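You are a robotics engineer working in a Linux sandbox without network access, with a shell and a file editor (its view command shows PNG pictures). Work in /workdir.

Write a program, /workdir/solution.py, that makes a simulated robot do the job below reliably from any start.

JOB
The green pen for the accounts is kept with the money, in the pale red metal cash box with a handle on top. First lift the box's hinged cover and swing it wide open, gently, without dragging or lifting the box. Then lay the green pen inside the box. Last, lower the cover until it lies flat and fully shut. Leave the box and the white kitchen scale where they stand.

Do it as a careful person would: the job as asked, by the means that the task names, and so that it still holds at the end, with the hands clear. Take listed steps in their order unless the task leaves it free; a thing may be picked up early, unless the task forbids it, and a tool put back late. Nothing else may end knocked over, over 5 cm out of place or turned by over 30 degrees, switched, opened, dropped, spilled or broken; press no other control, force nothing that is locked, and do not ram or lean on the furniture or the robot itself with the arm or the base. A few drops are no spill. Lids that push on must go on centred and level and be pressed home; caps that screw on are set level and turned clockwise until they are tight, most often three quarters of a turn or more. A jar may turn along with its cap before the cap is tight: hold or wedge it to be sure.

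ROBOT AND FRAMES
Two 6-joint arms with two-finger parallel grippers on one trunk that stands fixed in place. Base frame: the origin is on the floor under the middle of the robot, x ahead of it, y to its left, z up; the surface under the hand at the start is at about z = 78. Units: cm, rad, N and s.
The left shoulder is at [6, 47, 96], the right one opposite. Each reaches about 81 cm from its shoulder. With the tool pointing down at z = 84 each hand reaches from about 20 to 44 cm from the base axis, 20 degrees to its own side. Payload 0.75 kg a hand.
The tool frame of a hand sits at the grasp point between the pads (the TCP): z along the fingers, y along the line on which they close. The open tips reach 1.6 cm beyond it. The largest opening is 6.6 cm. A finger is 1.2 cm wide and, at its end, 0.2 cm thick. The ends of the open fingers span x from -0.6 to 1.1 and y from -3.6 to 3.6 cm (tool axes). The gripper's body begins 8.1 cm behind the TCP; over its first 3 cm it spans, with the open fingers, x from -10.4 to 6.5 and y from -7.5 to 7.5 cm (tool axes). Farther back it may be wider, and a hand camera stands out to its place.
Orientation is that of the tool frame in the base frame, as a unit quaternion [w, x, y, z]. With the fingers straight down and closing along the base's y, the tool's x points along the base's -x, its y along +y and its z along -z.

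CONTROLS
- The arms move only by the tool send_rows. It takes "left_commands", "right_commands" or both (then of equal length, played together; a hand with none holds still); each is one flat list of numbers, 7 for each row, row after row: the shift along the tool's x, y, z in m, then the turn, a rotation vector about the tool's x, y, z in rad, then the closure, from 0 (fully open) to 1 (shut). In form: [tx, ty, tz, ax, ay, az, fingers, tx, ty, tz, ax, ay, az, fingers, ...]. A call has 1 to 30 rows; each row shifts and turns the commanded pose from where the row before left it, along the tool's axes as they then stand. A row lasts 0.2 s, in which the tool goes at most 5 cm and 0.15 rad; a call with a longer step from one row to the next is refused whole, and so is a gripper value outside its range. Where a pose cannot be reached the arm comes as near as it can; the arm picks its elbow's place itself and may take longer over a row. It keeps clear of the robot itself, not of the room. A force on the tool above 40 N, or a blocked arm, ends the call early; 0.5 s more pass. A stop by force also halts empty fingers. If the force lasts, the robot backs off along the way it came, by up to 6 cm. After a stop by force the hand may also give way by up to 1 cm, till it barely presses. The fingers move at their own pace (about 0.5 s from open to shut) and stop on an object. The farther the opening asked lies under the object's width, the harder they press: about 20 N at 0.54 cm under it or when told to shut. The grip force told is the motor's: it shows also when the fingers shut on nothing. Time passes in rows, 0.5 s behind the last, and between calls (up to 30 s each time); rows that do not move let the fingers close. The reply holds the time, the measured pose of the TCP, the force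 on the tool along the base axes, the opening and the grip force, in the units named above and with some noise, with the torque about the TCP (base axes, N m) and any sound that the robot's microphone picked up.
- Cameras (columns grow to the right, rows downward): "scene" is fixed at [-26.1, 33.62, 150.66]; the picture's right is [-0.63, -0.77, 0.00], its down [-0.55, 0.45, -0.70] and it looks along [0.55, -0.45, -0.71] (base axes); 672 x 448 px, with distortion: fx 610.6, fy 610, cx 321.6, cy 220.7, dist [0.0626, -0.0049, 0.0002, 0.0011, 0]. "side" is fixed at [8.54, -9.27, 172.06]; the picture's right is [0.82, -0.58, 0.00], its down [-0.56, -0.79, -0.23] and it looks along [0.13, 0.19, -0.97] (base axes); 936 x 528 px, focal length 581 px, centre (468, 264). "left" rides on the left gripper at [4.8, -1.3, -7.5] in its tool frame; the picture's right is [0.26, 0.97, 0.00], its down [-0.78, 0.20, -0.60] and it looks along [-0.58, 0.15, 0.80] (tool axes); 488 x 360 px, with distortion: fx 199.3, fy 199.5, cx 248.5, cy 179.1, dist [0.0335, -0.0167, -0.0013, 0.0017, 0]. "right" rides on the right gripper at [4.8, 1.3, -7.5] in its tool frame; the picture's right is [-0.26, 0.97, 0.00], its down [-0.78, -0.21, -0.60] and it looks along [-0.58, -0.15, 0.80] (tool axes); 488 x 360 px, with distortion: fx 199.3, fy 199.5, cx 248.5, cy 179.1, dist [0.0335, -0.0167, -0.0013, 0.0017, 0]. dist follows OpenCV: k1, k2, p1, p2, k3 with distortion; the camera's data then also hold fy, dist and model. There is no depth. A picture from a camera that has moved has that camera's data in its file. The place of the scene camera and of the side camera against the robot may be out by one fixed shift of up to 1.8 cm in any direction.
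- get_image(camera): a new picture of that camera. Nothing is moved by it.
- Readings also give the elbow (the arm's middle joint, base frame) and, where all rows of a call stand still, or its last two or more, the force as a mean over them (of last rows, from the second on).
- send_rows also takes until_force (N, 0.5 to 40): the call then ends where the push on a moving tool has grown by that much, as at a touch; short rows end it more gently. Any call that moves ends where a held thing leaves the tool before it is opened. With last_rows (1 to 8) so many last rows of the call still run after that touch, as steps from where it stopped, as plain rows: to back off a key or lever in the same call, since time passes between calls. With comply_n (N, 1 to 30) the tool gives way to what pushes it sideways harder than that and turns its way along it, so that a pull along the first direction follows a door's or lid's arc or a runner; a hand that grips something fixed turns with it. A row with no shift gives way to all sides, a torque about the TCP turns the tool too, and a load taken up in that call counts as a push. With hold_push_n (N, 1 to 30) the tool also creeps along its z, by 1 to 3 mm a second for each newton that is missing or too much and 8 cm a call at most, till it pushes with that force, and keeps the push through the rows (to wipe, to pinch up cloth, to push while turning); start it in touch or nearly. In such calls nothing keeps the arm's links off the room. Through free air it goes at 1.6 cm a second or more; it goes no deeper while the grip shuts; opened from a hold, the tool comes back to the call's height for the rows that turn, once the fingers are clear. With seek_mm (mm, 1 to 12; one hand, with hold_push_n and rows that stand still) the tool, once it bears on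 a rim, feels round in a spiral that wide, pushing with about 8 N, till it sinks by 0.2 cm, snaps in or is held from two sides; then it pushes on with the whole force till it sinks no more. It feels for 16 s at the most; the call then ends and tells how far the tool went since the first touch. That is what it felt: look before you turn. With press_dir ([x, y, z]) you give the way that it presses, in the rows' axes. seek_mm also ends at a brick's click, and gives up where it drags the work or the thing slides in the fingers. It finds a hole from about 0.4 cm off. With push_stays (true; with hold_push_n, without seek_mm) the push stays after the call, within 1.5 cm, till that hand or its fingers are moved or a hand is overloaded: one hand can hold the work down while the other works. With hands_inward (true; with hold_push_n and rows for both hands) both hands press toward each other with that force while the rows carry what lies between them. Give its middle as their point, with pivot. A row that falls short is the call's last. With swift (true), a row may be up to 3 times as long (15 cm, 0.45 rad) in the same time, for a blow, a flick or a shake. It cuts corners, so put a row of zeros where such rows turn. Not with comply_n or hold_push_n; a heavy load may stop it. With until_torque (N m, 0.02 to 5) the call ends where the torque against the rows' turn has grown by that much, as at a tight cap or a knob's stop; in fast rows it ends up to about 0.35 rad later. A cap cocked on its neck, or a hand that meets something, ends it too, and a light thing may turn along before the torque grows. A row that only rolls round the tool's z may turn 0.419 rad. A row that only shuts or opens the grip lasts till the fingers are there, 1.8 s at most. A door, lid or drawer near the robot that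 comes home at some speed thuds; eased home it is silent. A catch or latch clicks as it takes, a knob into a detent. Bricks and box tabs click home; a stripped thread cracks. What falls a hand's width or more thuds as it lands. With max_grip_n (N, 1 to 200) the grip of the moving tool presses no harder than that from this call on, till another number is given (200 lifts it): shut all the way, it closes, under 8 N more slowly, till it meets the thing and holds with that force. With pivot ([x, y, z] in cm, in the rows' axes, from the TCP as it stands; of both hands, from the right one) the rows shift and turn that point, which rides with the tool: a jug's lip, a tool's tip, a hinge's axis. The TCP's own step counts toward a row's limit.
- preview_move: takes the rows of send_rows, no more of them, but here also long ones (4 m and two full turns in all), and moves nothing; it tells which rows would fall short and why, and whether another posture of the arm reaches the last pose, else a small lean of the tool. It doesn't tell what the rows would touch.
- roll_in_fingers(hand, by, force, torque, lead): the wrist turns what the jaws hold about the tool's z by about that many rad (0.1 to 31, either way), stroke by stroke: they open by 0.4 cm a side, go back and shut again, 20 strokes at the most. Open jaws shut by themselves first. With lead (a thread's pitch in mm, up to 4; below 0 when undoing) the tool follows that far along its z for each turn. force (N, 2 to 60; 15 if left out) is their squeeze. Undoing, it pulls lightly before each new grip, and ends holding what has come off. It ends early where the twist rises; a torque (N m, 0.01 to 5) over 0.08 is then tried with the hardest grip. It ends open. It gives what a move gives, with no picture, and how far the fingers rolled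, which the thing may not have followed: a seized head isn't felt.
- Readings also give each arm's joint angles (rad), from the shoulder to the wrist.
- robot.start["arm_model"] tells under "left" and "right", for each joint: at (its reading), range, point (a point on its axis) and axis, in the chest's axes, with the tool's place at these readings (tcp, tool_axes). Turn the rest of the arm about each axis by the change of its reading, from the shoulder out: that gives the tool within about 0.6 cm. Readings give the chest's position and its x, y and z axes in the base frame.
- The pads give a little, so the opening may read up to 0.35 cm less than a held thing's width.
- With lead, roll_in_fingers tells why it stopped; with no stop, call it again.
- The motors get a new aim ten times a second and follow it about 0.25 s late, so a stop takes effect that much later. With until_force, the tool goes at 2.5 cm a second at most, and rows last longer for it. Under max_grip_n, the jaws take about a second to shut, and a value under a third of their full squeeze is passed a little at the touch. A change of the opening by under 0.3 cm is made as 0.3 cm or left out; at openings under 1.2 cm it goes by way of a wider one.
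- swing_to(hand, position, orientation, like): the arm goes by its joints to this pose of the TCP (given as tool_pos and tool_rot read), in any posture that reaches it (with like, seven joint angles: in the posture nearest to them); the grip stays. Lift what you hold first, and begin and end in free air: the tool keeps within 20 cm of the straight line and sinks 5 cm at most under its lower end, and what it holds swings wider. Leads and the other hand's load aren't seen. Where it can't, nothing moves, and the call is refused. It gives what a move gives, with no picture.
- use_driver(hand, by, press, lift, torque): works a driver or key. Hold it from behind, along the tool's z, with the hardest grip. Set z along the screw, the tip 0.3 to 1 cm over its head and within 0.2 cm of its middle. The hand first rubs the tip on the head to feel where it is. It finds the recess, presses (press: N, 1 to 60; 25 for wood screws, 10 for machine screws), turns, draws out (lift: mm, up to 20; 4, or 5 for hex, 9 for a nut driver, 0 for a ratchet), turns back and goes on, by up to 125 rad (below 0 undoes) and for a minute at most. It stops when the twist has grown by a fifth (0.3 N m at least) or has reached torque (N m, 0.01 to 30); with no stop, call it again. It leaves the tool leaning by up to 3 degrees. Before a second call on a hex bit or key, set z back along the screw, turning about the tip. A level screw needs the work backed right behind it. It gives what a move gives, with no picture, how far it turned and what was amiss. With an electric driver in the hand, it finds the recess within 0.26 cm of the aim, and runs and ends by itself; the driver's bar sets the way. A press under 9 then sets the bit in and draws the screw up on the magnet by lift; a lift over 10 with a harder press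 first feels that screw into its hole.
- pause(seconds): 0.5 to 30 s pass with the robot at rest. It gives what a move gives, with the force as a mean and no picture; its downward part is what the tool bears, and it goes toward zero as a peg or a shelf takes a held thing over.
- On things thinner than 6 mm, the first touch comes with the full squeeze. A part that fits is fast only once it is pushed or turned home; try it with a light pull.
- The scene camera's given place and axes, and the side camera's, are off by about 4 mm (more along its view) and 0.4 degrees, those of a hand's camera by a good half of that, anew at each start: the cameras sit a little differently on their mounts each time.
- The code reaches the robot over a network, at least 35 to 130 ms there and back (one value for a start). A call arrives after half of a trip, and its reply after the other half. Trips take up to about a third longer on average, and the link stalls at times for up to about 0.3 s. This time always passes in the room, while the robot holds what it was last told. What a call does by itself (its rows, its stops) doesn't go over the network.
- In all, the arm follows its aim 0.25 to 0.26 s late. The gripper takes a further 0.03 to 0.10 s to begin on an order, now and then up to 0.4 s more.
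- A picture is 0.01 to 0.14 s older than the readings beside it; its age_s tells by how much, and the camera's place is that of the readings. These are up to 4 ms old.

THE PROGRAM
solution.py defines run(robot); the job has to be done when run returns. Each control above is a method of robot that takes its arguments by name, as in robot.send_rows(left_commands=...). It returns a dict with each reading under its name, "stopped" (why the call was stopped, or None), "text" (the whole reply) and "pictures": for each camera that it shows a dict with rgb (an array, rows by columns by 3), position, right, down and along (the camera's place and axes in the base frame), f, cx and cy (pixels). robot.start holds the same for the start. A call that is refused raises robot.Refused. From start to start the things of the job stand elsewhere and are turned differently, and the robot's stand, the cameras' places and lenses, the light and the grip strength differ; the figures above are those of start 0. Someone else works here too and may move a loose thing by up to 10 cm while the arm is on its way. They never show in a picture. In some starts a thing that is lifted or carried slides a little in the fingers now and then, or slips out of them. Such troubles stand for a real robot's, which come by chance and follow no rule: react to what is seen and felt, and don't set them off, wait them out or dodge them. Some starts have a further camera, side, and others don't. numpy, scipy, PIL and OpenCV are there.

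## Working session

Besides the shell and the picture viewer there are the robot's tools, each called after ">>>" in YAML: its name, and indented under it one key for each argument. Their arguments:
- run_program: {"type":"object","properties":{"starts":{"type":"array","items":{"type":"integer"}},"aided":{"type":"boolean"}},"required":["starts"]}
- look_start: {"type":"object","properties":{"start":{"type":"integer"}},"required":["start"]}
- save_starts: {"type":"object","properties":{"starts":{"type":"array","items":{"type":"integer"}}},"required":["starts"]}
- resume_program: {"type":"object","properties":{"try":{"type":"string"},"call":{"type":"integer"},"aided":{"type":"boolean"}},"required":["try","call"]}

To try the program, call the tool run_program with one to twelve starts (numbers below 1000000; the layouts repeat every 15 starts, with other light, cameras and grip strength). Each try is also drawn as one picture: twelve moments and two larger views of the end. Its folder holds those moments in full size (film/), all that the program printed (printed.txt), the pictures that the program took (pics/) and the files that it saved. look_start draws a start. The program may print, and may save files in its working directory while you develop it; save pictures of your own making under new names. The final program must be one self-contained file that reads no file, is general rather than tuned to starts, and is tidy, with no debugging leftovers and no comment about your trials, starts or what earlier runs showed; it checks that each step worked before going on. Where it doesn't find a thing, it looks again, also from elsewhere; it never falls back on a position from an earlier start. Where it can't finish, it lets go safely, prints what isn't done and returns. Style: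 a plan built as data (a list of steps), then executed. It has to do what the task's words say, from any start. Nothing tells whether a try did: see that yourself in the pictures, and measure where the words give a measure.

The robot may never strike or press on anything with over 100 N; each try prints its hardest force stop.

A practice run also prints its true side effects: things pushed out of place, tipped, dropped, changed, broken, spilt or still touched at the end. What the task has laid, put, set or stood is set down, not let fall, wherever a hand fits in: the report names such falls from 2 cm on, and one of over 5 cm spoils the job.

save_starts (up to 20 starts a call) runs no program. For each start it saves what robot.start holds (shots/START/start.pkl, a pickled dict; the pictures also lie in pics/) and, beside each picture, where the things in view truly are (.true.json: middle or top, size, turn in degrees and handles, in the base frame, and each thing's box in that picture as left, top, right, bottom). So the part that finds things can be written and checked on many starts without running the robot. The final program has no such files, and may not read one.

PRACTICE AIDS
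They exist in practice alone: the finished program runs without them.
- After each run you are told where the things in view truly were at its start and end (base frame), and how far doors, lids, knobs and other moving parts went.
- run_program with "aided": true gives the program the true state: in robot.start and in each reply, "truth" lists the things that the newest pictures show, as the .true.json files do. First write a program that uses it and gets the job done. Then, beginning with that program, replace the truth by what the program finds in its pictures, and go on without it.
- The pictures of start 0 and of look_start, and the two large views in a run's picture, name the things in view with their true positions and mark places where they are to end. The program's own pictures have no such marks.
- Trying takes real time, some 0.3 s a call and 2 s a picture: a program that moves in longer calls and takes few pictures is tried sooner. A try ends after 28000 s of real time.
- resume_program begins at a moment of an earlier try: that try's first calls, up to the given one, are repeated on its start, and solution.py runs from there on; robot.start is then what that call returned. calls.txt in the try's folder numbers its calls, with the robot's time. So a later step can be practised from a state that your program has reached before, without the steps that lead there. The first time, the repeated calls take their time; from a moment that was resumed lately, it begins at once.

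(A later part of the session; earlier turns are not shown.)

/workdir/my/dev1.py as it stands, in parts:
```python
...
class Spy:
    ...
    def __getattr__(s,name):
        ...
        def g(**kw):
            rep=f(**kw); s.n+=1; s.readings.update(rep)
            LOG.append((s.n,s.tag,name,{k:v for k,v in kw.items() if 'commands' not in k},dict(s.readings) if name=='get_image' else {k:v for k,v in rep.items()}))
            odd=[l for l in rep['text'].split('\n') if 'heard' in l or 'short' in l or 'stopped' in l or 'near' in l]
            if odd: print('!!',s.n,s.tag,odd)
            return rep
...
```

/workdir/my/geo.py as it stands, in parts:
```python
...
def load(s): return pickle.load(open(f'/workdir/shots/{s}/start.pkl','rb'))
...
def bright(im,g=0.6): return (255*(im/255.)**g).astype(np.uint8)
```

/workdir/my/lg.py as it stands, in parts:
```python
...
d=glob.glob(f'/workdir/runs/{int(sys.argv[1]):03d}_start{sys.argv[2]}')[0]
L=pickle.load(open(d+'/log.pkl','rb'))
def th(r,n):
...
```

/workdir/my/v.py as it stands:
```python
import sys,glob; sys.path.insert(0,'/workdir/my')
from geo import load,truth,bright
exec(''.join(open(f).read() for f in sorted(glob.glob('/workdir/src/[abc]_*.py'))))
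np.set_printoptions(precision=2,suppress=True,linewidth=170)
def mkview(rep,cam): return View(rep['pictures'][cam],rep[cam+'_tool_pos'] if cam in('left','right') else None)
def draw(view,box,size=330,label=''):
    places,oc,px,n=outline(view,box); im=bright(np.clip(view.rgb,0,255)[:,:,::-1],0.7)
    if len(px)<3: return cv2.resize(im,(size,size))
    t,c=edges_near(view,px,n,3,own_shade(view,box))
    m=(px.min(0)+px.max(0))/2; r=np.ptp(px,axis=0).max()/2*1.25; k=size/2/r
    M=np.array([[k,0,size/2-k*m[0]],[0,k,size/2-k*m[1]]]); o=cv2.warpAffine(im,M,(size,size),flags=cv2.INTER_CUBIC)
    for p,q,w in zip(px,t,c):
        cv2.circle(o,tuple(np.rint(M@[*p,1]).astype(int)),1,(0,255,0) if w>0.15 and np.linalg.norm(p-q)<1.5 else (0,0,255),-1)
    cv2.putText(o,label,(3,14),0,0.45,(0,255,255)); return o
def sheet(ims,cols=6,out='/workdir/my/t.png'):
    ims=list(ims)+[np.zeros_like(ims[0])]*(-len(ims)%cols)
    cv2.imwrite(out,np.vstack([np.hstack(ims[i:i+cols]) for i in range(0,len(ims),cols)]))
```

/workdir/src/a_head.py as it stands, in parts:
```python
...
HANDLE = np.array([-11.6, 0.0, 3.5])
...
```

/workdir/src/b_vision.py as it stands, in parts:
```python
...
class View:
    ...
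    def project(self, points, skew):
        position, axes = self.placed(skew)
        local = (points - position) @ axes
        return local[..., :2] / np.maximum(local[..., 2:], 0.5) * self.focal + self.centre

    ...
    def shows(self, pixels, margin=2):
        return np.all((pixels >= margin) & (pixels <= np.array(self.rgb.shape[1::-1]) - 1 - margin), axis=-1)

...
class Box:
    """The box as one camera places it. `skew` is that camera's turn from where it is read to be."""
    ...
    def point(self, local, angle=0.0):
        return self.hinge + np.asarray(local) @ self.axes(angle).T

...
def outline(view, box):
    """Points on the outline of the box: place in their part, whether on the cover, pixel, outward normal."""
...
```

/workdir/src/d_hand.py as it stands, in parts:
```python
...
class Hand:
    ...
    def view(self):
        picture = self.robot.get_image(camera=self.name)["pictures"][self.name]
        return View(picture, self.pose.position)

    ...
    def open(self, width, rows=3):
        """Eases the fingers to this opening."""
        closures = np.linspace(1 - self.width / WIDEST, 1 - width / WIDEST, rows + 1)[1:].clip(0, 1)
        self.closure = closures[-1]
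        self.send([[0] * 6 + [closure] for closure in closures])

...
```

>>> run_program:
  starts: [0,13,12,1]
  aided: true

```text
start 0: the program ran to its end; ended at 138 s after 118 calls; force stops 0; side effects: none; picture: runs/010_start0/film.png
truly, at the start (base frame, cm): cash box lid middle [29.0, 11.0, 84.7], turned to -0.0 degrees (shut 0.0, open 100.0); pen middle [21.1, -6.0, 78.5], turned -90.0 degrees; coriander drawer middle [48.2, -6.2, 102.4], slid to 0.0 (shut 0.0, open 11.3); cardamom drawer middle [48.2, -6.2, 111.9], slid to 0.0 (shut 0.0, open 11.3); coriander packet middle [50.0, -6.2, 100.9]; cumin drawer middle [48.2, 6.1, 102.4], slid to 0.0 (shut 0.0, open 11.3); cloves drawer middle [48.2, 6.1, 111.9], slid to 0.0 (shut 0.0, open 11.3); cumin packet middle [50.0, 6.1, 100.9]; pepper drawer middle [48.2, -18.5, 102.4], slid to 0.0 (shut 0.0, open 11.3); fenugreek drawer middle [48.2, -18.5, 111.9], slid to -0.0 (shut 0.0, open 11.3); dried anchovies drawer middle [48.2, -6.2, 121.4], slid to 0.0 (shut 0.0, open 11.3); curry powder drawer middle [48.2, 18.4, 111.9], slid to 0.0 (shut 0.0, open 11.3); sugar drawer middle [48.2, 6.1, 121.4], slid to 0.0 (shut 0.0, open 11.3); salt drawer middle [48.2, 18.4, 121.4], slid to 0.0 (shut 0.0, open 11.3); peanuts drawer middle [48.2, -18.5, 121.4], slid to 0.0 (shut 0.0, open 11.3); turmeric drawer middle [48.2, 18.4, 102.4], slid to 0.0 (shut 0.0, open 11.3)
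truly, at the end (base frame, cm): cash box lid middle [28.5, 11.3, 84.7], turned to -0.0 degrees (shut 0.0, open 100.0); pen middle [28.3, 10.8, 79.0], turned -91.0 degrees; kitchen scale tare button middle [30.5, -17.5, 79.9], slid to -0.0 (shut 0.0, open 0.2); kitchen scale middle [39.1, -12.0, 78.9], turned -90.0 degrees; cash box middle [28.7, 11.3, 81.0], turned -90.0 degrees; coriander drawer middle [48.2, -6.2, 102.4], slid to 0.0 (shut 0.0, open 11.3); coriander packet middle [50.0, -6.2, 100.9]; pepper drawer middle [48.2, -18.5, 102.4], slid to 0.0 (shut 0.0, open 11.3); cumin drawer middle [48.2, 6.1, 102.4], slid to 0.0 (shut 0.0, open 11.3); pepper packet middle [50.0, -18.5, 100.9]; cumin packet middle [50.0, 6.1, 100.9]; cardamom drawer middle [48.2, -6.2, 111.9], slid to 0.0 (shut 0.0, open 11.3); coconut jam can middle [42.0, 35.2, 84.0], turned -81.0 degrees; turmeric drawer middle [48.2, 18.4, 102.4], slid to 0.0 (shut 0.0, open 11.3); fenugreek drawer middle [48.2, -18.5, 111.9], slid to -0.0 (shut 0.0, open 11.3); curry powder drawer middle [48.2, 18.4, 111.9], slid to 0.0 (shut 0.0, open 11.3)
truly, parts that move: cash box lid turns from 0 (shut) to 100 (open) degrees: -0 at the start, -0 to 90.9 on the way, -0 at the end; coriander drawer slides from 0 (shut) to 113 (open) mm: 0 at the start, 0 to 0 on the way, 0 at the end; cardamom drawer slides from 0 (shut) to 113 (open) mm: 0 at the start, 0 to 0 on the way, 0 at the end; cumin drawer slides from 0 (shut) to 113 (open) mm: 0 at the start, 0 to 0 on the way, 0 at the end; cloves drawer slides from 0 (shut) to 113 (open) mm: 0 at the start, 0 to 0 on the way, 0 at the end; pepper drawer slides from 0 (shut) to 113 (open) mm: 0 at the start, 0 to 0 on the way, 0 at the end; fenugreek drawer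 slides from 0 (shut) to 113 (open) mm: -0 at the start, -0 to -0 on the way, -0 at the end; dried anchovies drawer slides from 0 (shut) to 113 (open) mm: 0 at the start, 0 to 0 on the way, 0 at the end

start 13: the program ran to its end; ended at 125 s after 97 calls; force stops 1, the hardest at 40 N; side effects: none; picture: runs/010_start13/film.png
truly, at the start (base frame, cm): cash box lid middle [40.0, 11.0, 84.7], turned to -0.0 degrees (shut 0.0, open 100.0); pen middle [31.6, -12.9, 78.5], turned 109.0 degrees; curry powder drawer middle [58.2, 18.4, 111.9], slid to 0.0 (shut 0.0, open 11.3); turmeric drawer middle [58.2, 18.4, 102.4], slid to 0.0 (shut 0.0, open 11.3); salt drawer middle [58.2, 18.4, 121.4], slid to 0.0 (shut 0.0, open 11.3); coriander drawer middle [58.2, -6.2, 102.4], slid to 0.0 (shut 0.0, open 11.3); cloves drawer middle [58.2, 6.1, 111.9], slid to 0.0 (shut 0.0, open 11.3); cardamom drawer middle [58.2, -6.2, 111.9], slid to 0.0 (shut 0.0, open 11.3); kitchen scale tare button middle [41.5, -17.5, 79.9], slid to -0.0 (shut 0.0, open 0.2); cumin drawer middle [58.2, 6.1, 102.4], slid to 0.0 (shut 0.0, open 11.3); pepper drawer middle [58.2, -18.5, 102.4], slid to 0.0 (shut 0.0, open 11.3); fenugreek drawer middle [58.2, -18.5, 111.9], slid to 0.0 (shut 0.0, open 11.3); sugar drawer middle [58.2, 6.1, 121.4], slid to 0.0 (shut 0.0, open 11.3); cash box middle [40.1, 11.0, 81.0], turned -90.0 degrees; dried anchovies drawer middle [58.2, -6.2, 121.4], slid to 0.0 (shut 0.0, open 11.3); sago drawer middle [58.2, 18.4, 130.9], slid to 0.0 (shut 0.0, open 11.3)
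truly, at the end (base frame, cm): cash box lid middle [50.3, 12.1, 91.1], turned to 100.0 degrees (shut 0.0, open 100.0); pen middle [41.0, 9.9, 79.1], turned 96.0 degrees; cash box top [41.4, 11.1, 78.3], turned -83.0 degrees; coin middle [41.7, 4.7, 78.5], turned -74.0 degrees; coin middle [37.9, 4.3, 78.5], turned -79.0 degrees; cumin drawer middle [58.2, 6.1, 102.4], slid to 0.0 (shut 0.0, open 11.3); coin middle [45.1, 5.2, 78.5], turned -81.0 degrees; turmeric drawer middle [58.2, 18.4, 102.4], slid to 0.0 (shut 0.0, open 11.3); coin middle [41.1, 8.2, 78.5], turned -77.0 degrees; coin middle [37.7, 7.7, 78.5], turned -81.0 degrees; cloves drawer middle [58.2, 6.1, 111.9], slid to -0.0 (shut 0.0, open 11.3); coin middle [44.5, 8.5, 78.5], turned -90.0 degrees; curry powder drawer middle [58.2, 18.4, 111.9], slid to 0.0 (shut 0.0, open 11.3); cumin packet middle [60.0, 6.1, 100.9]; cash box middle [41.4, 11.1, 81.0], turned -83.0 degrees; turmeric packet middle [60.0, 18.4, 100.9]
truly, parts that move: cash box lid turns from 0 (shut) to 100 (open) degrees: -0 at the start, -0 to 100 on the way, 100 at the end; curry powder drawer slides from 0 (shut) to 113 (open) mm: 0 at the start, 0 to 0 on the way, 0 at the end; turmeric drawer slides from 0 (shut) to 113 (open) mm: 0 at the start, 0 to 0 on the way, 0 at the end; salt drawer slides from 0 (shut) to 113 (open) mm: 0 at the start, 0 to 0 on the way, 0 at the end; coriander drawer slides from 0 (shut) to 113 (open) mm: 0 at the start, 0 to 0 on the way, 0 at the end; cloves drawer slides from 0 (shut) to 113 (open) mm: 0 at the start, 0 to 0 on the way, -0 at the end; cardamom drawer slides from 0 (shut) to 113 (open) mm: 0 at the start, 0 to 0 on the way, 0 at the end; kitchen scale tare button slides from 0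 (shut) to 2 (open) mm: -0 at the start, -0 to -0 on the way, -0 at the end

start 12: the program ran to its end; ended at 11 s after 5 calls; force stops 1, the hardest at 48 N; side effects: none; picture: runs/010_start12/film.png
truly, at the start (base frame, cm): cash box lid middle [39.9, -11.1, 84.7], turned to -0.0 degrees (shut 0.0, open 100.0); pen middle [28.2, -41.3, 78.5], turned 84.0 degrees; nasi lemak packet middle [41.5, 51.4, 114.3]; nasi lemak packet middle [41.7, 62.1, 114.3]; fenugreek drawer middle [53.2, -43.4, 111.9], slid to 0.0 (shut 0.0, open 11.3); packet tray middle [47.0, 57.0, 113.1], turned -90.0 degrees; peanuts drawer middle [53.2, -43.4, 121.4], slid to 0.0 (shut 0.0, open 11.3); nasi lemak packet middle [52.2, 51.5, 114.3]; pepper drawer middle [53.2, -43.4, 102.4], slid to 0.0 (shut 0.0, open 11.3); cardamom drawer middle [53.2, -31.1, 111.9], slid to 0.0 (shut 0.0, open 11.3); dried anchovies drawer middle [53.2, -31.1, 121.4], slid to 0.0 (shut 0.0, open 11.3); toasted coconut drawer middle [53.2, -43.4, 130.9], slid to 0.0 (shut 0.0, open 11.3); pepper packet middle [55.0, -43.4, 100.9]; coriander drawer middle [53.2, -31.1, 102.4], slid to 0.0 (shut 0.0, open 11.3); nasi lemak packet middle [52.1, 62.1, 114.3]; sesame drawer middle [53.2, -31.1, 130.9], slid to 0.0 (shut 0.0, open 11.3)
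truly, at the end (base frame, cm): cash box lid middle [39.9, -11.1, 84.7], turned to -0.0 degrees (shut 0.0, open 100.0); pen middle [28.2, -41.3, 78.5], turned 84.0 degrees; coconut jam can middle [47.0, 10.2, 84.0], turned -81.0 degrees; cash box middle [40.0, -11.1, 81.0], turned -90.0 degrees; turmeric drawer middle [53.2, -6.5, 102.4], slid to 0.0 (shut 0.0, open 11.3); sweet corn can middle [47.1, 18.1, 84.0], turned -95.0 degrees; curry powder drawer middle [53.2, -6.5, 111.9], slid to 0.0 (shut 0.0, open 11.3); cumin drawer middle [53.2, -18.8, 102.4], slid to 0.0 (shut 0.0, open 11.3); coconut jam can middle [55.9, 10.3, 84.0], turned -91.0 degrees; lychees can middle [47.0, 26.5, 84.0], turned -81.0 degrees; salt drawer middle [53.2, -6.5, 121.4], slid to 0.0 (shut 0.0, open 11.3); cloves drawer middle [53.2, -18.8, 111.9], slid to 0.0 (shut 0.0, open 11.3); sweet corn can middle [55.8, 18.2, 84.0], turned -86.0 degrees; coriander drawer middle [53.2, -31.1, 102.4], slid to 0.0 (shut 0.0, open 11.3); kitchen scale tare button middle [41.4, -39.6, 79.9], slid to -0.0 (shut 0.0, open 0.2); cardamom drawer middle [53.2, -31.1, 111.9], slid to 0.0 (shut 0.0, open 11.3)
truly, parts that move: cash box lid turns from 0 (shut) to 100 (open) degrees: -0 at the start, -0 to -0 on the way, -0 at the end; fenugreek drawer slides from 0 (shut) to 113 (open) mm: 0 at the start, 0 to 0 on the way, 0 at the end; peanuts drawer slides from 0 (shut) to 113 (open) mm: 0 at the start, 0 to 0 on the way, 0 at the end; pepper drawer slides from 0 (shut) to 113 (open) mm: 0 at the start, 0 to 0 on the way, 0 at the end; cardamom drawer slides from 0 (shut) to 113 (open) mm: 0 at the start, 0 to 0 on the way, 0 at the end; dried anchovies drawer slides from 0 (shut) to 113 (open)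 mm: 0 at the start, 0 to 0 on the way, 0 at the end; toasted coconut drawer slides from 0 (shut) to 113 (open) mm: 0 at the start, 0 to 0 on the way, 0 at the end; coriander drawer slides from 0 (shut) to 113 (open) mm: 0 at the start, 0 to 0 on the way, 0 at the end

start 1: the program ran to its end; ended at 80 s after 70 calls; force stops 1, the hardest at 42 N; side effects: order pen is still touched; spice chest lada is still touched; picture: runs/010_start1/film.png
truly, at the start (base frame, cm): cash box lid middle [39.9, -1.9, 84.7], turned to -0.0 degrees (shut 0.0, open 100.0); pen middle [29.9, -10.6, 78.5], turned -88.0 degrees; fenugreek drawer middle [53.2, -23.4, 111.9], slid to 0.0 (shut 0.0, open 11.3); pepper drawer middle [53.2, -23.4, 102.4], slid to 0.0 (shut 0.0, open 11.3); cardamom drawer middle [53.2, -11.1, 111.9], slid to 0.0 (shut 0.0, open 11.3); coriander drawer middle [53.2, -11.1, 102.4], slid to 0.0 (shut 0.0, open 11.3); fenugreek packet middle [55.0, -23.4, 110.4], turned -90.0 degrees; curry powder drawer middle [53.2, 13.5, 111.9], slid to 0.0 (shut 0.0, open 11.3); cloves drawer middle [53.2, 1.2, 111.9], slid to 0.0 (shut 0.0, open 11.3); peanuts drawer middle [53.2, -23.4, 121.4], slid to 0.0 (shut 0.0, open 11.3); turmeric drawer middle [53.2, 13.5, 102.4], slid to 0.0 (shut 0.0, open 11.3); dried anchovies drawer middle [53.2, -11.1, 121.4], slid to 0.0 (shut 0.0, open 11.3); cumin drawer middle [53.2, 1.2, 102.4], slid to 0.0 (shut 0.0, open 11.3); salt drawer middle [53.2, 13.5, 121.4], slid to 0.0 (shut 0.0, open 11.3); sugar drawer middle [53.2, 1.2, 121.4], slid to 0.0 (shut 0.0, open 11.3); kitchen scale tare button middle [41.4, -30.4, 79.9], slid to -0.0 (shut 0.0, open 0.2)
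truly, at the end (base frame, cm): cash box lid middle [49.2, -1.2, 91.2], turned to 73.0 degrees (shut 0.0, open 100.0); pen middle [39.8, -16.1, 87.4], turned -75.0 degrees; cash box top [43.8, -2.9, 78.3], turned -73.0 degrees; coin middle [45.3, -9.1, 78.5], turned -63.0 degrees; kitchen scale middle [50.0, -24.9, 78.9], turned -90.0 degrees; kitchen scale tare button middle [41.4, -30.4, 79.9], slid to -0.0 (shut 0.0, open 0.2); coin middle [44.1, -5.7, 78.5], turned -67.0 degrees; coin middle [48.6, -7.9, 78.5], turned -71.0 degrees; cash box middle [43.8, -2.9, 81.0], turned -73.0 degrees; coin middle [47.4, -4.8, 78.5], turned -80.0 degrees; coin middle [43.4, -2.6, 78.5], turned -63.0 degrees; pepper drawer middle [53.2, -23.4, 102.4], slid to 0.0 (shut 0.0, open 11.3); coriander drawer middle [53.2, -11.1, 102.4], slid to 0.0 (shut 0.0, open 11.3); coin middle [46.6, -1.5, 78.5], turned -75.0 degrees; coin middle [42.1, 0.7, 78.5], turned -63.0 degrees; coin middle [45.6, 1.6, 78.5], turned -66.0 degrees
truly, parts that move: cash box lid turns from 0 (shut) to 100 (open) degrees: -0 at the start, -0 to 84.9 on the way, 73 at the end; fenugreek drawer slides from 0 (shut) to 113 (open) mm: 0 at the start, 0 to 0 on the way, 0 at the end; pepper drawer slides from 0 (shut) to 113 (open) mm: 0 at the start, 0 to 0 on the way, 0 at the end; cardamom drawer slides from 0 (shut) to 113 (open) mm: 0 at the start, 0 to 0 on the way, 0 at the end; coriander drawer slides from 0 (shut) to 113 (open) mm: 0 at the start, 0 to 0 on the way, 0 at the end; curry powder drawer slides from 0 (shut) to 113 (open) mm: 0 at the start, 0 to 0 on the way, 0 at the end; cloves drawer slides from 0 (shut) to 113 (open) mm: 0 at the start, 0 to 0 on the way, 0 at the end; peanuts drawer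 slides from 0 (shut) to 113 (open) mm: 0 at the start, 0 to 0 on the way, 0 at the end
```

```bash
cd /workdir; for s in 13 1 12; do echo == $s; cut -c1-330 runs/010_start$s/out.txt | grep -v "^[0-9]* down t"; done
```

```text
== 13
11 at t=15.6 l p [35.49 11.07 88.05] lag [ 0.03 -0.18  0.64] F [1.3, -2.8, 5.5] w 2.73 lid -0.0 box ([40.1, 11.0, 81.0], -90.0)
12 grip t=18.3 l p [35.53 11.13 87.89] lag [ 0.07 -0.12  0.48] F [1.1, -3.5, 5.7] w 0.81 lid -0.0 box ([40.1, 11.0, 81.0], -90.0)
22 arc28.7 t=26.9 l p [38.57 11.11 93.09] lag [-0.46  0.08 -1.76] F [-2.7, 1.7, -11.2] w 0.81 lid 28.0 box ([40.3, 11.1, 81.0], -89.0)
23 relaxed t=27.8 l p [38.46 11.31 93.09] lag [-0.11  0.2  -0.7 ] F [-2.3, 6.0, -7.1] w 0.81 lid 27.9 box ([40.3, 11.3, 81.0], -89.0)
28 forked t=35.4 r p [39.27  1.93 89.2 ] lag [-0.14 -0.49 -0.72] F [-9.9, -13.6, 4.5] w 4.59 lid 28.4 box ([40.2, 11.3, 81.0], -89.0)
29 under t=36.6 r p [41.16  2.28 88.95] lag [-0.48 -0.33 -0.96] F [-9.8, -12.2, 6.7] w 4.59 lid 28.5 box ([40.2, 11.3, 81.0], -89.0)
30 let go t=37.9 l p [38.3  11.35 93.13] lag [-0.27  0.24 -0.66] F [-5.3, 4.2, -4.7] w 2.45 lid 23.2 box ([40.2, 11.3, 81.0], -89.0)
36 fork80 t=46.8 r p [46.43  2.92 92.03] lag [-0.53  0.12 -1.02] F [-11.3, -11.3, 7.7] w 4.62 lid 91.9 box ([40.6, 11.4, 81.0], -87.0)
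41 rest t=54.8 r p [ 18.01 -27.12 103.02] lag [ 0.01 -0.12 -0.98] F [2.1, 0.6, -10.1] w 6.6 lid 93.1 box ([40.6, 11.4, 81.0], -87.0)
48 pennear t=64.3 r p [ 32.29 -14.82  83.16] lag [ 0.08 -0.16 -0.09] F [2.3, 1.3, 5.9] w 4.0 lid 93.1 box ([40.6, 11.4, 81.0], -87.0)
[-0.1   0.28 -0.96]
51 above t=66.6 r p [ 32.11 -14.65  80.49] lag [ 0.04 -0.01 -0.01] F [3.0, 3.1, 5.7] w 2.79 lid 93.1 box ([40.6, 11.4, 81.0], -87.0)
58 grip t=74.1 r p [ 32.31 -14.61  79.64] lag [0.24 0.03 0.14] F [1.1, -1.7, 5.0] w 1.15 lid 93.1 box ([40.6, 11.4, 81.0], -87.0)
59 lift t=75.6 r p [ 31.56 -15.27  82.79] lag [-0.65 -0.61 -1.96] F [-2.4, -1.7, -10.3] w 1.15 lid 93.1 box ([40.6, 11.4, 81.0], -87.0)
63 overbox t=81.1 r p [39.28  8.94 88.45] lag [-0.1  -0.46 -0.97] F [-18.4, -31.2, -3.2] w 1.15 lid 93.1 box ([40.6, 11.4, 81.0], -87.0)
[[39.6, 10.4, 86.9], 94.0, 6]
67 laid t=85.3 r p [39.92  8.96 80.97] lag [-0.19 -0.06 -0.54] F [-3.0, -2.2, 4.3] w 1.15 lid 93.1 box ([40.6, 11.4, 81.0], -87.0)
[[40.2, 10.4, 79.4], 93.0, 7]
69 up4 t=88.2 r p [39.66  8.37 82.09] lag [-0.43 -0.73 -3.88] F [-3.9, -6.6, -7.9] w 2.23 lid 93.2 box ([40.6, 11.4, 81.0], -87.0)
70 up t=90.1 r p [39.23  9.28 88.17] lag [-0.09 -0.37 -3.64] F [20.0, 30.0, 0.8] w 2.23 lid 93.2 box ([40.6, 11.4, 81.0], -87.0)
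[[40.2, 10.3, 79.1], 93.0, 18]
81 forked t=106.6 r p [48.62  3.46 91.54] lag [-0.36 -0.21 -0.96] F [-13.9, -13.7, 7.1] w 6.57 lid 100.0 box ([41.0, 11.2, 81.0], -85.0)
87 100.0 [48.4 11.9] 7.0; 81 100.0 [48.4 11.9] 7.0; 74 100.0 [48.4 11.9] 7.0; 68 100.0 [48.4 11.9] 7.0; 62 100.0 [48.4 11.9] 7.0; 55 100.0 [48.4 11.9] 7.0; 49 100.0 [48.4 11.9] 7.0; 43 100.0 [48.4 11.9] 7.0; 36 100.0 [48.4 11.9] 7.0; 30 100.0 [48.4 11.9] 7.0; 93 down t=119.8 r p [39.78  1.91 89.13] lag [-0.18 -0.09 -1.14] F [-1.
!! 97 far100 ['stopped in row 4 (left hand): the force on the tool passed its limit at 40 N (the readings are from after the stop); the commanded pose is now the measured one']
TROUBLE the left arm was stopped: stopped in row 4 (left hand): the force on the tool passed its limit at 40 N (the readings are from after the stop); the commanded pose is now the measured one
== 1
11 at t=15.1 l p [35.2  -1.87 88.02] lag [-0.26  0.12  0.28] F [-6.9, 15.0, 2.7] w 2.79 lid -0.0 box ([40.0, -1.9, 81.0], -90.0)
12 grip t=17.8 l p [35.84 -1.82 88.23] lag [0.38 0.17 0.49] F [-2.2, 9.5, 1.2] w 0.78 lid -0.0 box ([40.0, -1.9, 81.0], -90.0)
23 arc29.0 t=26.4 l p [38.9  -1.82 93.52] lag [-0.5  -0.18 -2.  ] F [-2.6, 0.5, -8.9] w 0.78 lid 28.9 box ([40.3, -1.7, 81.0], -91.0)
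24 relaxed t=27.1 l p [38.79 -1.69 93.66] lag [-0.11  0.13 -0.56] F [-7.1, 14.3, -6.3] w 0.78 lid 29.6 box ([40.1, -1.6, 81.0], -92.0)
29 forked t=34.3 r p [ 38.41 -10.78  89.33] lag [-0.27 -0.37 -0.44] F [-7.2, -8.6, 3.5] w 4.59 lid 30.1 box ([40.1, -1.6, 81.0], -92.0)
30 under t=35.5 r p [ 40.42 -10.5   88.88] lag [-0.67 -0.11 -0.75] F [-9.2, -5.6, 5.4] w 4.62 lid 30.2 box ([40.1, -1.5, 81.0], -91.0)
31 let go t=36.8 l p [38.91 -1.7  93.78] lag [ 0.01  0.12 -0.44] F [2.6, -5.5, 0.3] w 2.36 lid 30.1 box ([40.1, -1.5, 81.0], -91.0)
37 fork80 t=45.9 r p [ 45.71 -10.17  92.11] lag [-0.66  0.18 -0.72] F [-12.4, -5.5, 8.3] w 4.62 lid 84.9 box ([41.3, -1.8, 81.0], -86.0)
39 fork85 t=46.8 r p [ 46.42 -10.23  91.8 ] lag [-0.73  0.3  -0.83] F [-11.3, -4.4, 7.2] w 4.62 lid 79.9 box ([41.9, -2.2, 81.0], -82.0)
40 fork92 t=47.5 r p [ 47.31 -10.34  91.55] lag [-0.79  0.31 -0.94] F [-12.4, -5.1, 7.9] w 4.65 lid 73.8 box ([42.8, -2.5, 81.0], -78.0)
41 fork99 t=48.5 r p [ 48.22 -10.4   91.31] lag [-0.75  0.26 -0.94] F [-14.6, -6.4, 6.9] w 4.65 lid 73.0 box ([43.4, -2.7, 81.0], -75.0)
42 fork106 t=49.2 r p [ 48.96 -10.36  91.3 ] lag [-0.83  0.27 -0.73] F [-14.2, -7.3, 6.5] w 4.65 lid 73.0 box ([43.8, -2.8, 81.0], -73.0)
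46 rest t=57.0 r p [ 18.09 -27.13 103.12] lag [ 0.09 -0.13 -0.88] F [2.3, 0.7, -8.2] w 6.57 lid 73.0 box None
53 pennear t=64.7 r p [ 29.75 -13.03  82.87] lag [-0.22 -0.57 -0.38] F [-6.3, -9.7, 4.2] w 3.97 lid 73.0 box ([43.8, -2.9, 81.0], -73.0)
[-0.01  0.29 -0.96]
56 above t=66.7 r p [ 30.18 -12.12  80.75] lag [ 0.06 -0.17 -0.16] F [1.3, -0.1, 6.8] w 2.76 lid 73.0 box ([43.8, -2.9, 81.0], -73.0)
65 grip t=74.8 r p [ 30.28 -12.08  79.3 ] lag [ 0.16 -0.13 -0.11] F [1.5, -1.7, 6.4] w 0.93 lid 73.0 box ([43.8, -2.9, 81.0], -73.0)
66 lift t=76.2 r p [ 29.47 -12.95  82.89] lag [-0.5  -0.49 -1.86] F [-0.4, 0.0, -9.9] w 0.93 lid 73.0 box ([43.8, -2.9, 81.0], -73.0)
!! 70 lift ['stopped in row 7 (right hand): the force on the tool passed its limit at 42 N (the readings are from after the stop); the commanded pose is now the measured one']
TROUBLE the right arm was stopped: stopped in row 7 (right hand): the force on the tool passed its limit at 42 N (the readings are from after the stop); the commanded pose is now the measured one
== 12
!! 5 survey ['stopped in row 14 (left hand): the force on the tool passed its limit at 48 N (the readings are from after the stop); the commanded pose is now the measured one']
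TROUBLE the left arm was stopped: stopped in row 14 (left hand): the force on the tool passed its limit at 48 N (the readings are from after the stop); the commanded pose is now the measured one
```

View /workdir/runs/010_start12/film.png

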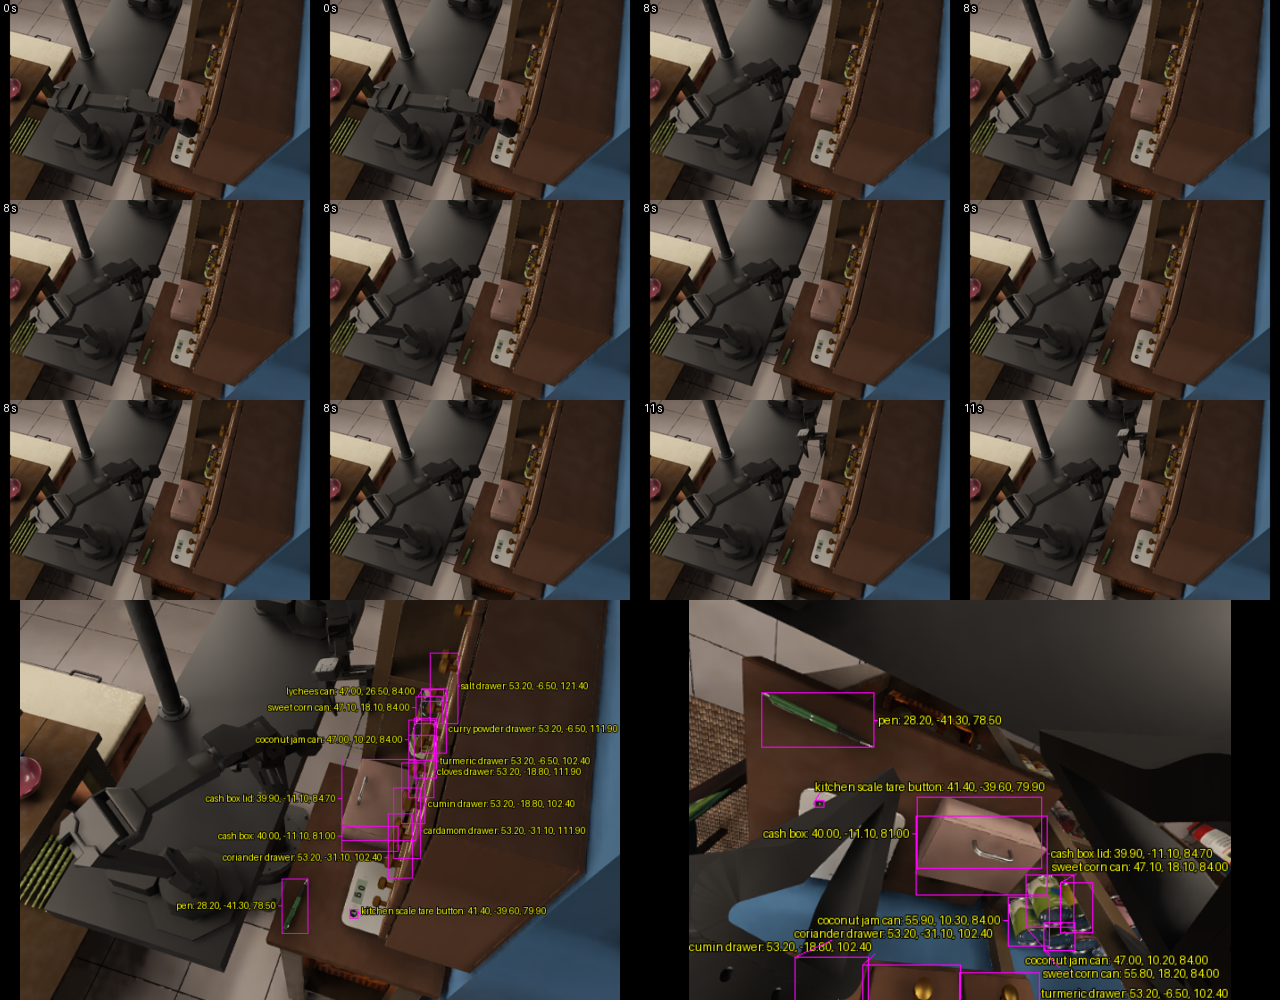

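```bash
cd /workdir; cat > my/lv.py <<'E'
from v import *
import pickle
def th(r,n):
    for t in r.get('truth',[]):
        if t['name']==n and 'centre' in t: return t
    return {}
def shots(run,start):
    d=f'/workdir/runs/{run:03d}_start{start}'; out=[]; yaw=0; piv=None
    for n,tag,name,kw,r in pickle.load(open(d+'/log.pkl','rb')):
        if th(r,'cash box'): yaw=th(r,'cash box')['yaw']+90
        if th(r,'cash box lid'): piv=th(r,'cash box lid')
        if name=='get_image':
            cam=kw['camera']; out.append(dict(n=n,tag=tag,cam=cam,r=r,view=mkview(r,cam),box=Box(np.array(piv['pivot']),yaw,piv['now']),pen=th(r,'pen'),start=start,run=run))
    return out
def wire(view,box,col=(0,255,0),im=None):
    if im is None: im=np.ascontiguousarray(bright(np.clip(view.rgb,0,255)[:,:,::-1],0.7))
    _,_,px,_=outline(view,box)
    for p in px: cv2.circle(im,tuple(np.rint(p).astype(int)),1,col,-1)
    bar=view.project(box.point(HANDLE+np.outer(np.linspace(-3,3,7),Y),box.angle),box.skew)
    for p in bar:
        if view.shows(p[None])[0]: cv2.circle(im,tuple(np.rint(p).astype(int)),2,col,-1)
    return im
def label(im,t): cv2.putText(im,t,(3,16),0,0.5,(0,255,255)); return im
E
cd my; python3 - <<'E'
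from lv import *
ims=[]
for s in (13,1,0):
    for k in shots(10,s):
        if k['tag'] in('before28','fork80','far100','before100') or (k['tag']=='check0' and s==1) or (s==1 and k['tag']=='forkend'):
            ims.append(label(wire(k['view'],k['box']),f"{s} {k['n']} {k['tag']} {k['box'].angle}"))
sheet(ims,4)
E
```

```text
Traceback (most recent call last):
  File "<stdin>", line 7, in <module>
  File "/workdir/my/v.py", line 17, in sheet
    cv2.imwrite(out,np.vstack([np.hstack(ims[i:i+cols]) for i in range(0,len(ims),cols)]))
                               ~~~~~~~~~^^^^^^^^^^^^^^^
ValueError: all the input array dimensions except for the concatenation axis must match exactly, but along dimension 0, the array at index 0 has size 360 and the array at index 1 has size 448
```

View /workdir/my/t.png

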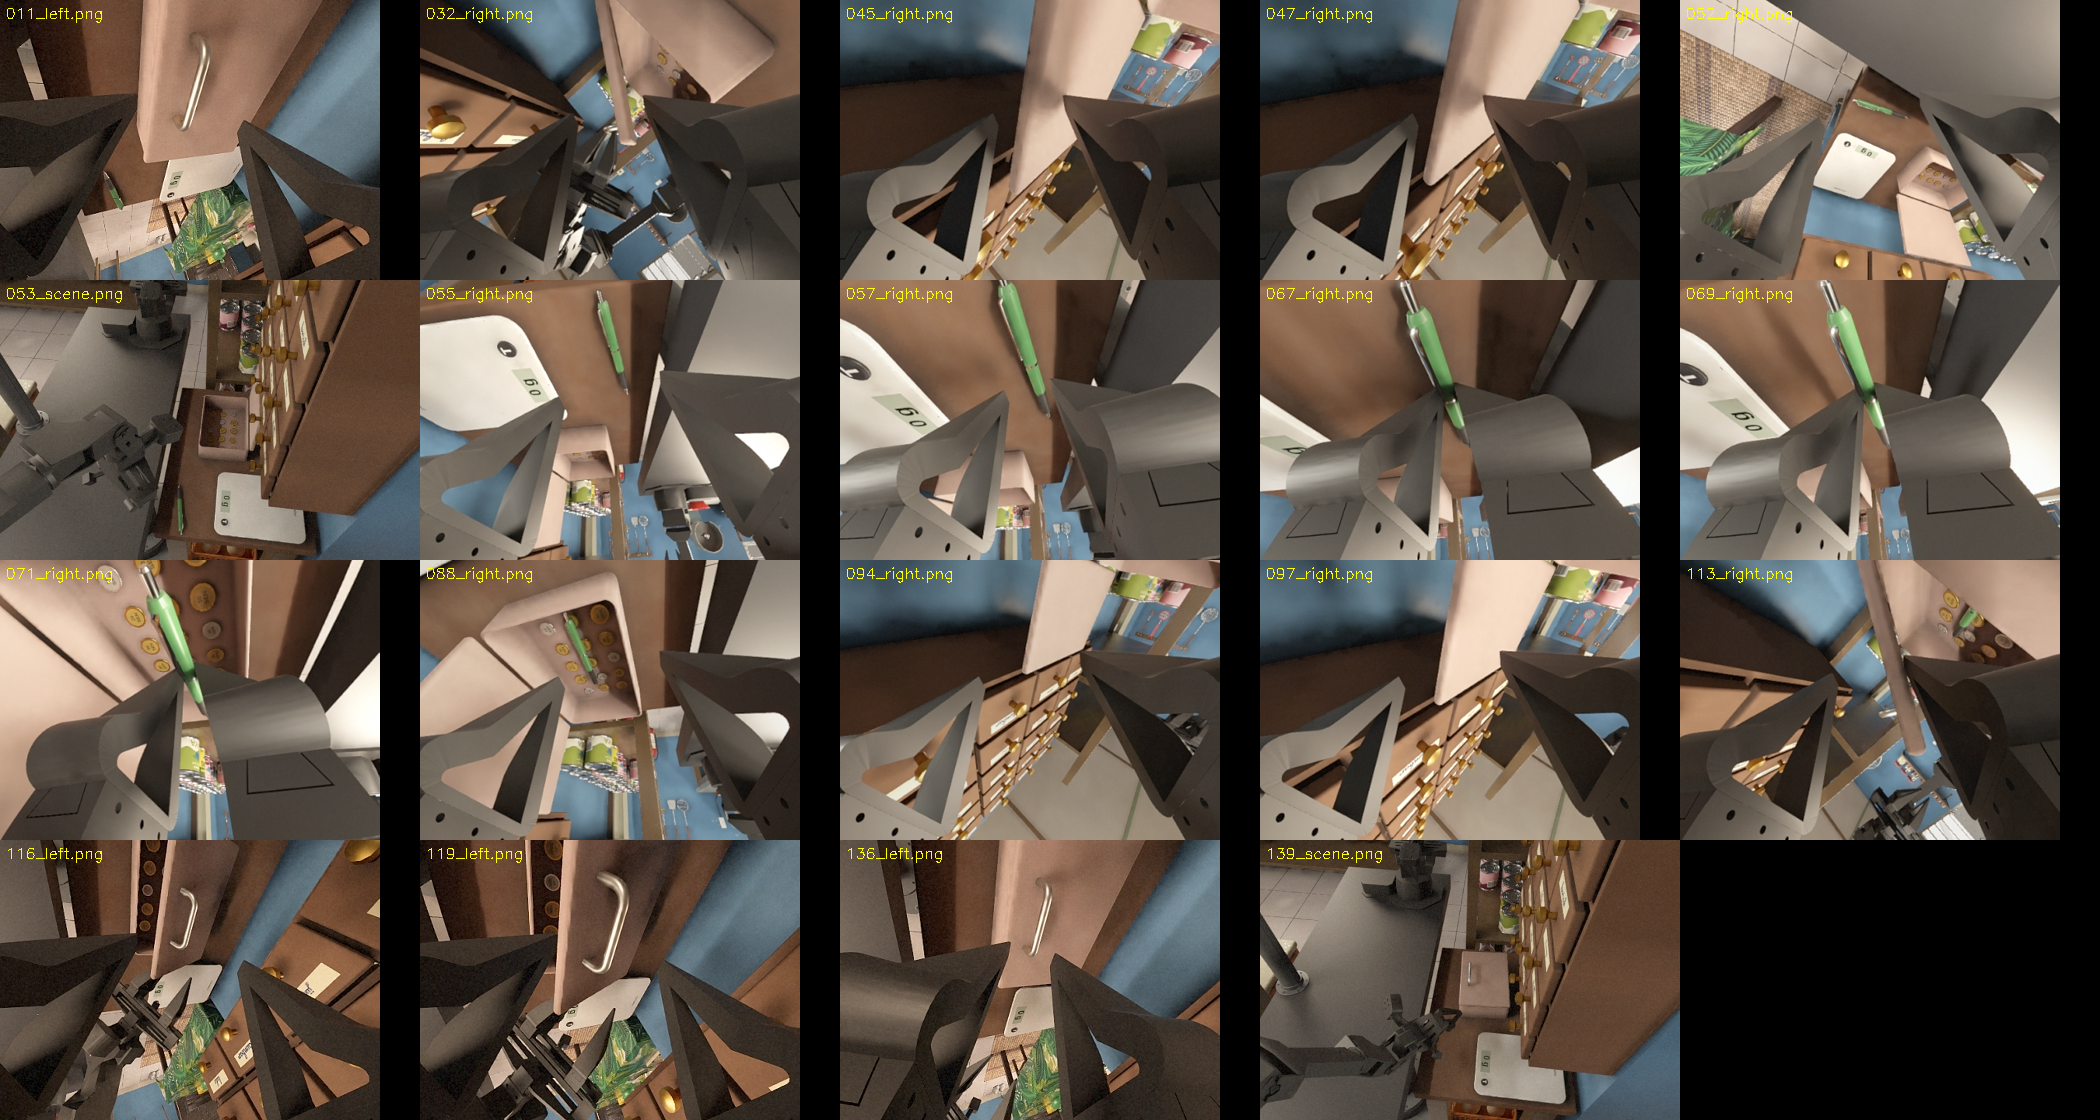

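```bash
cd /workdir/my; python3 - <<'E'
from lv import *
ims=[]
for s in (13,1,0):
    for k in shots(10,s):
        if k['cam']=='right' and (k['tag'] in('before28','fork80','far100','before100') or (k['tag']=='check0' and s==1) or (s==1 and k['tag']=='forkend')):
            ims.append(label(wire(k['view'],k['box']),f"{s} {k['n']} {k['tag']} {k['box'].angle}"))
sheet(ims,4)
E
```

```text
(no output)
```

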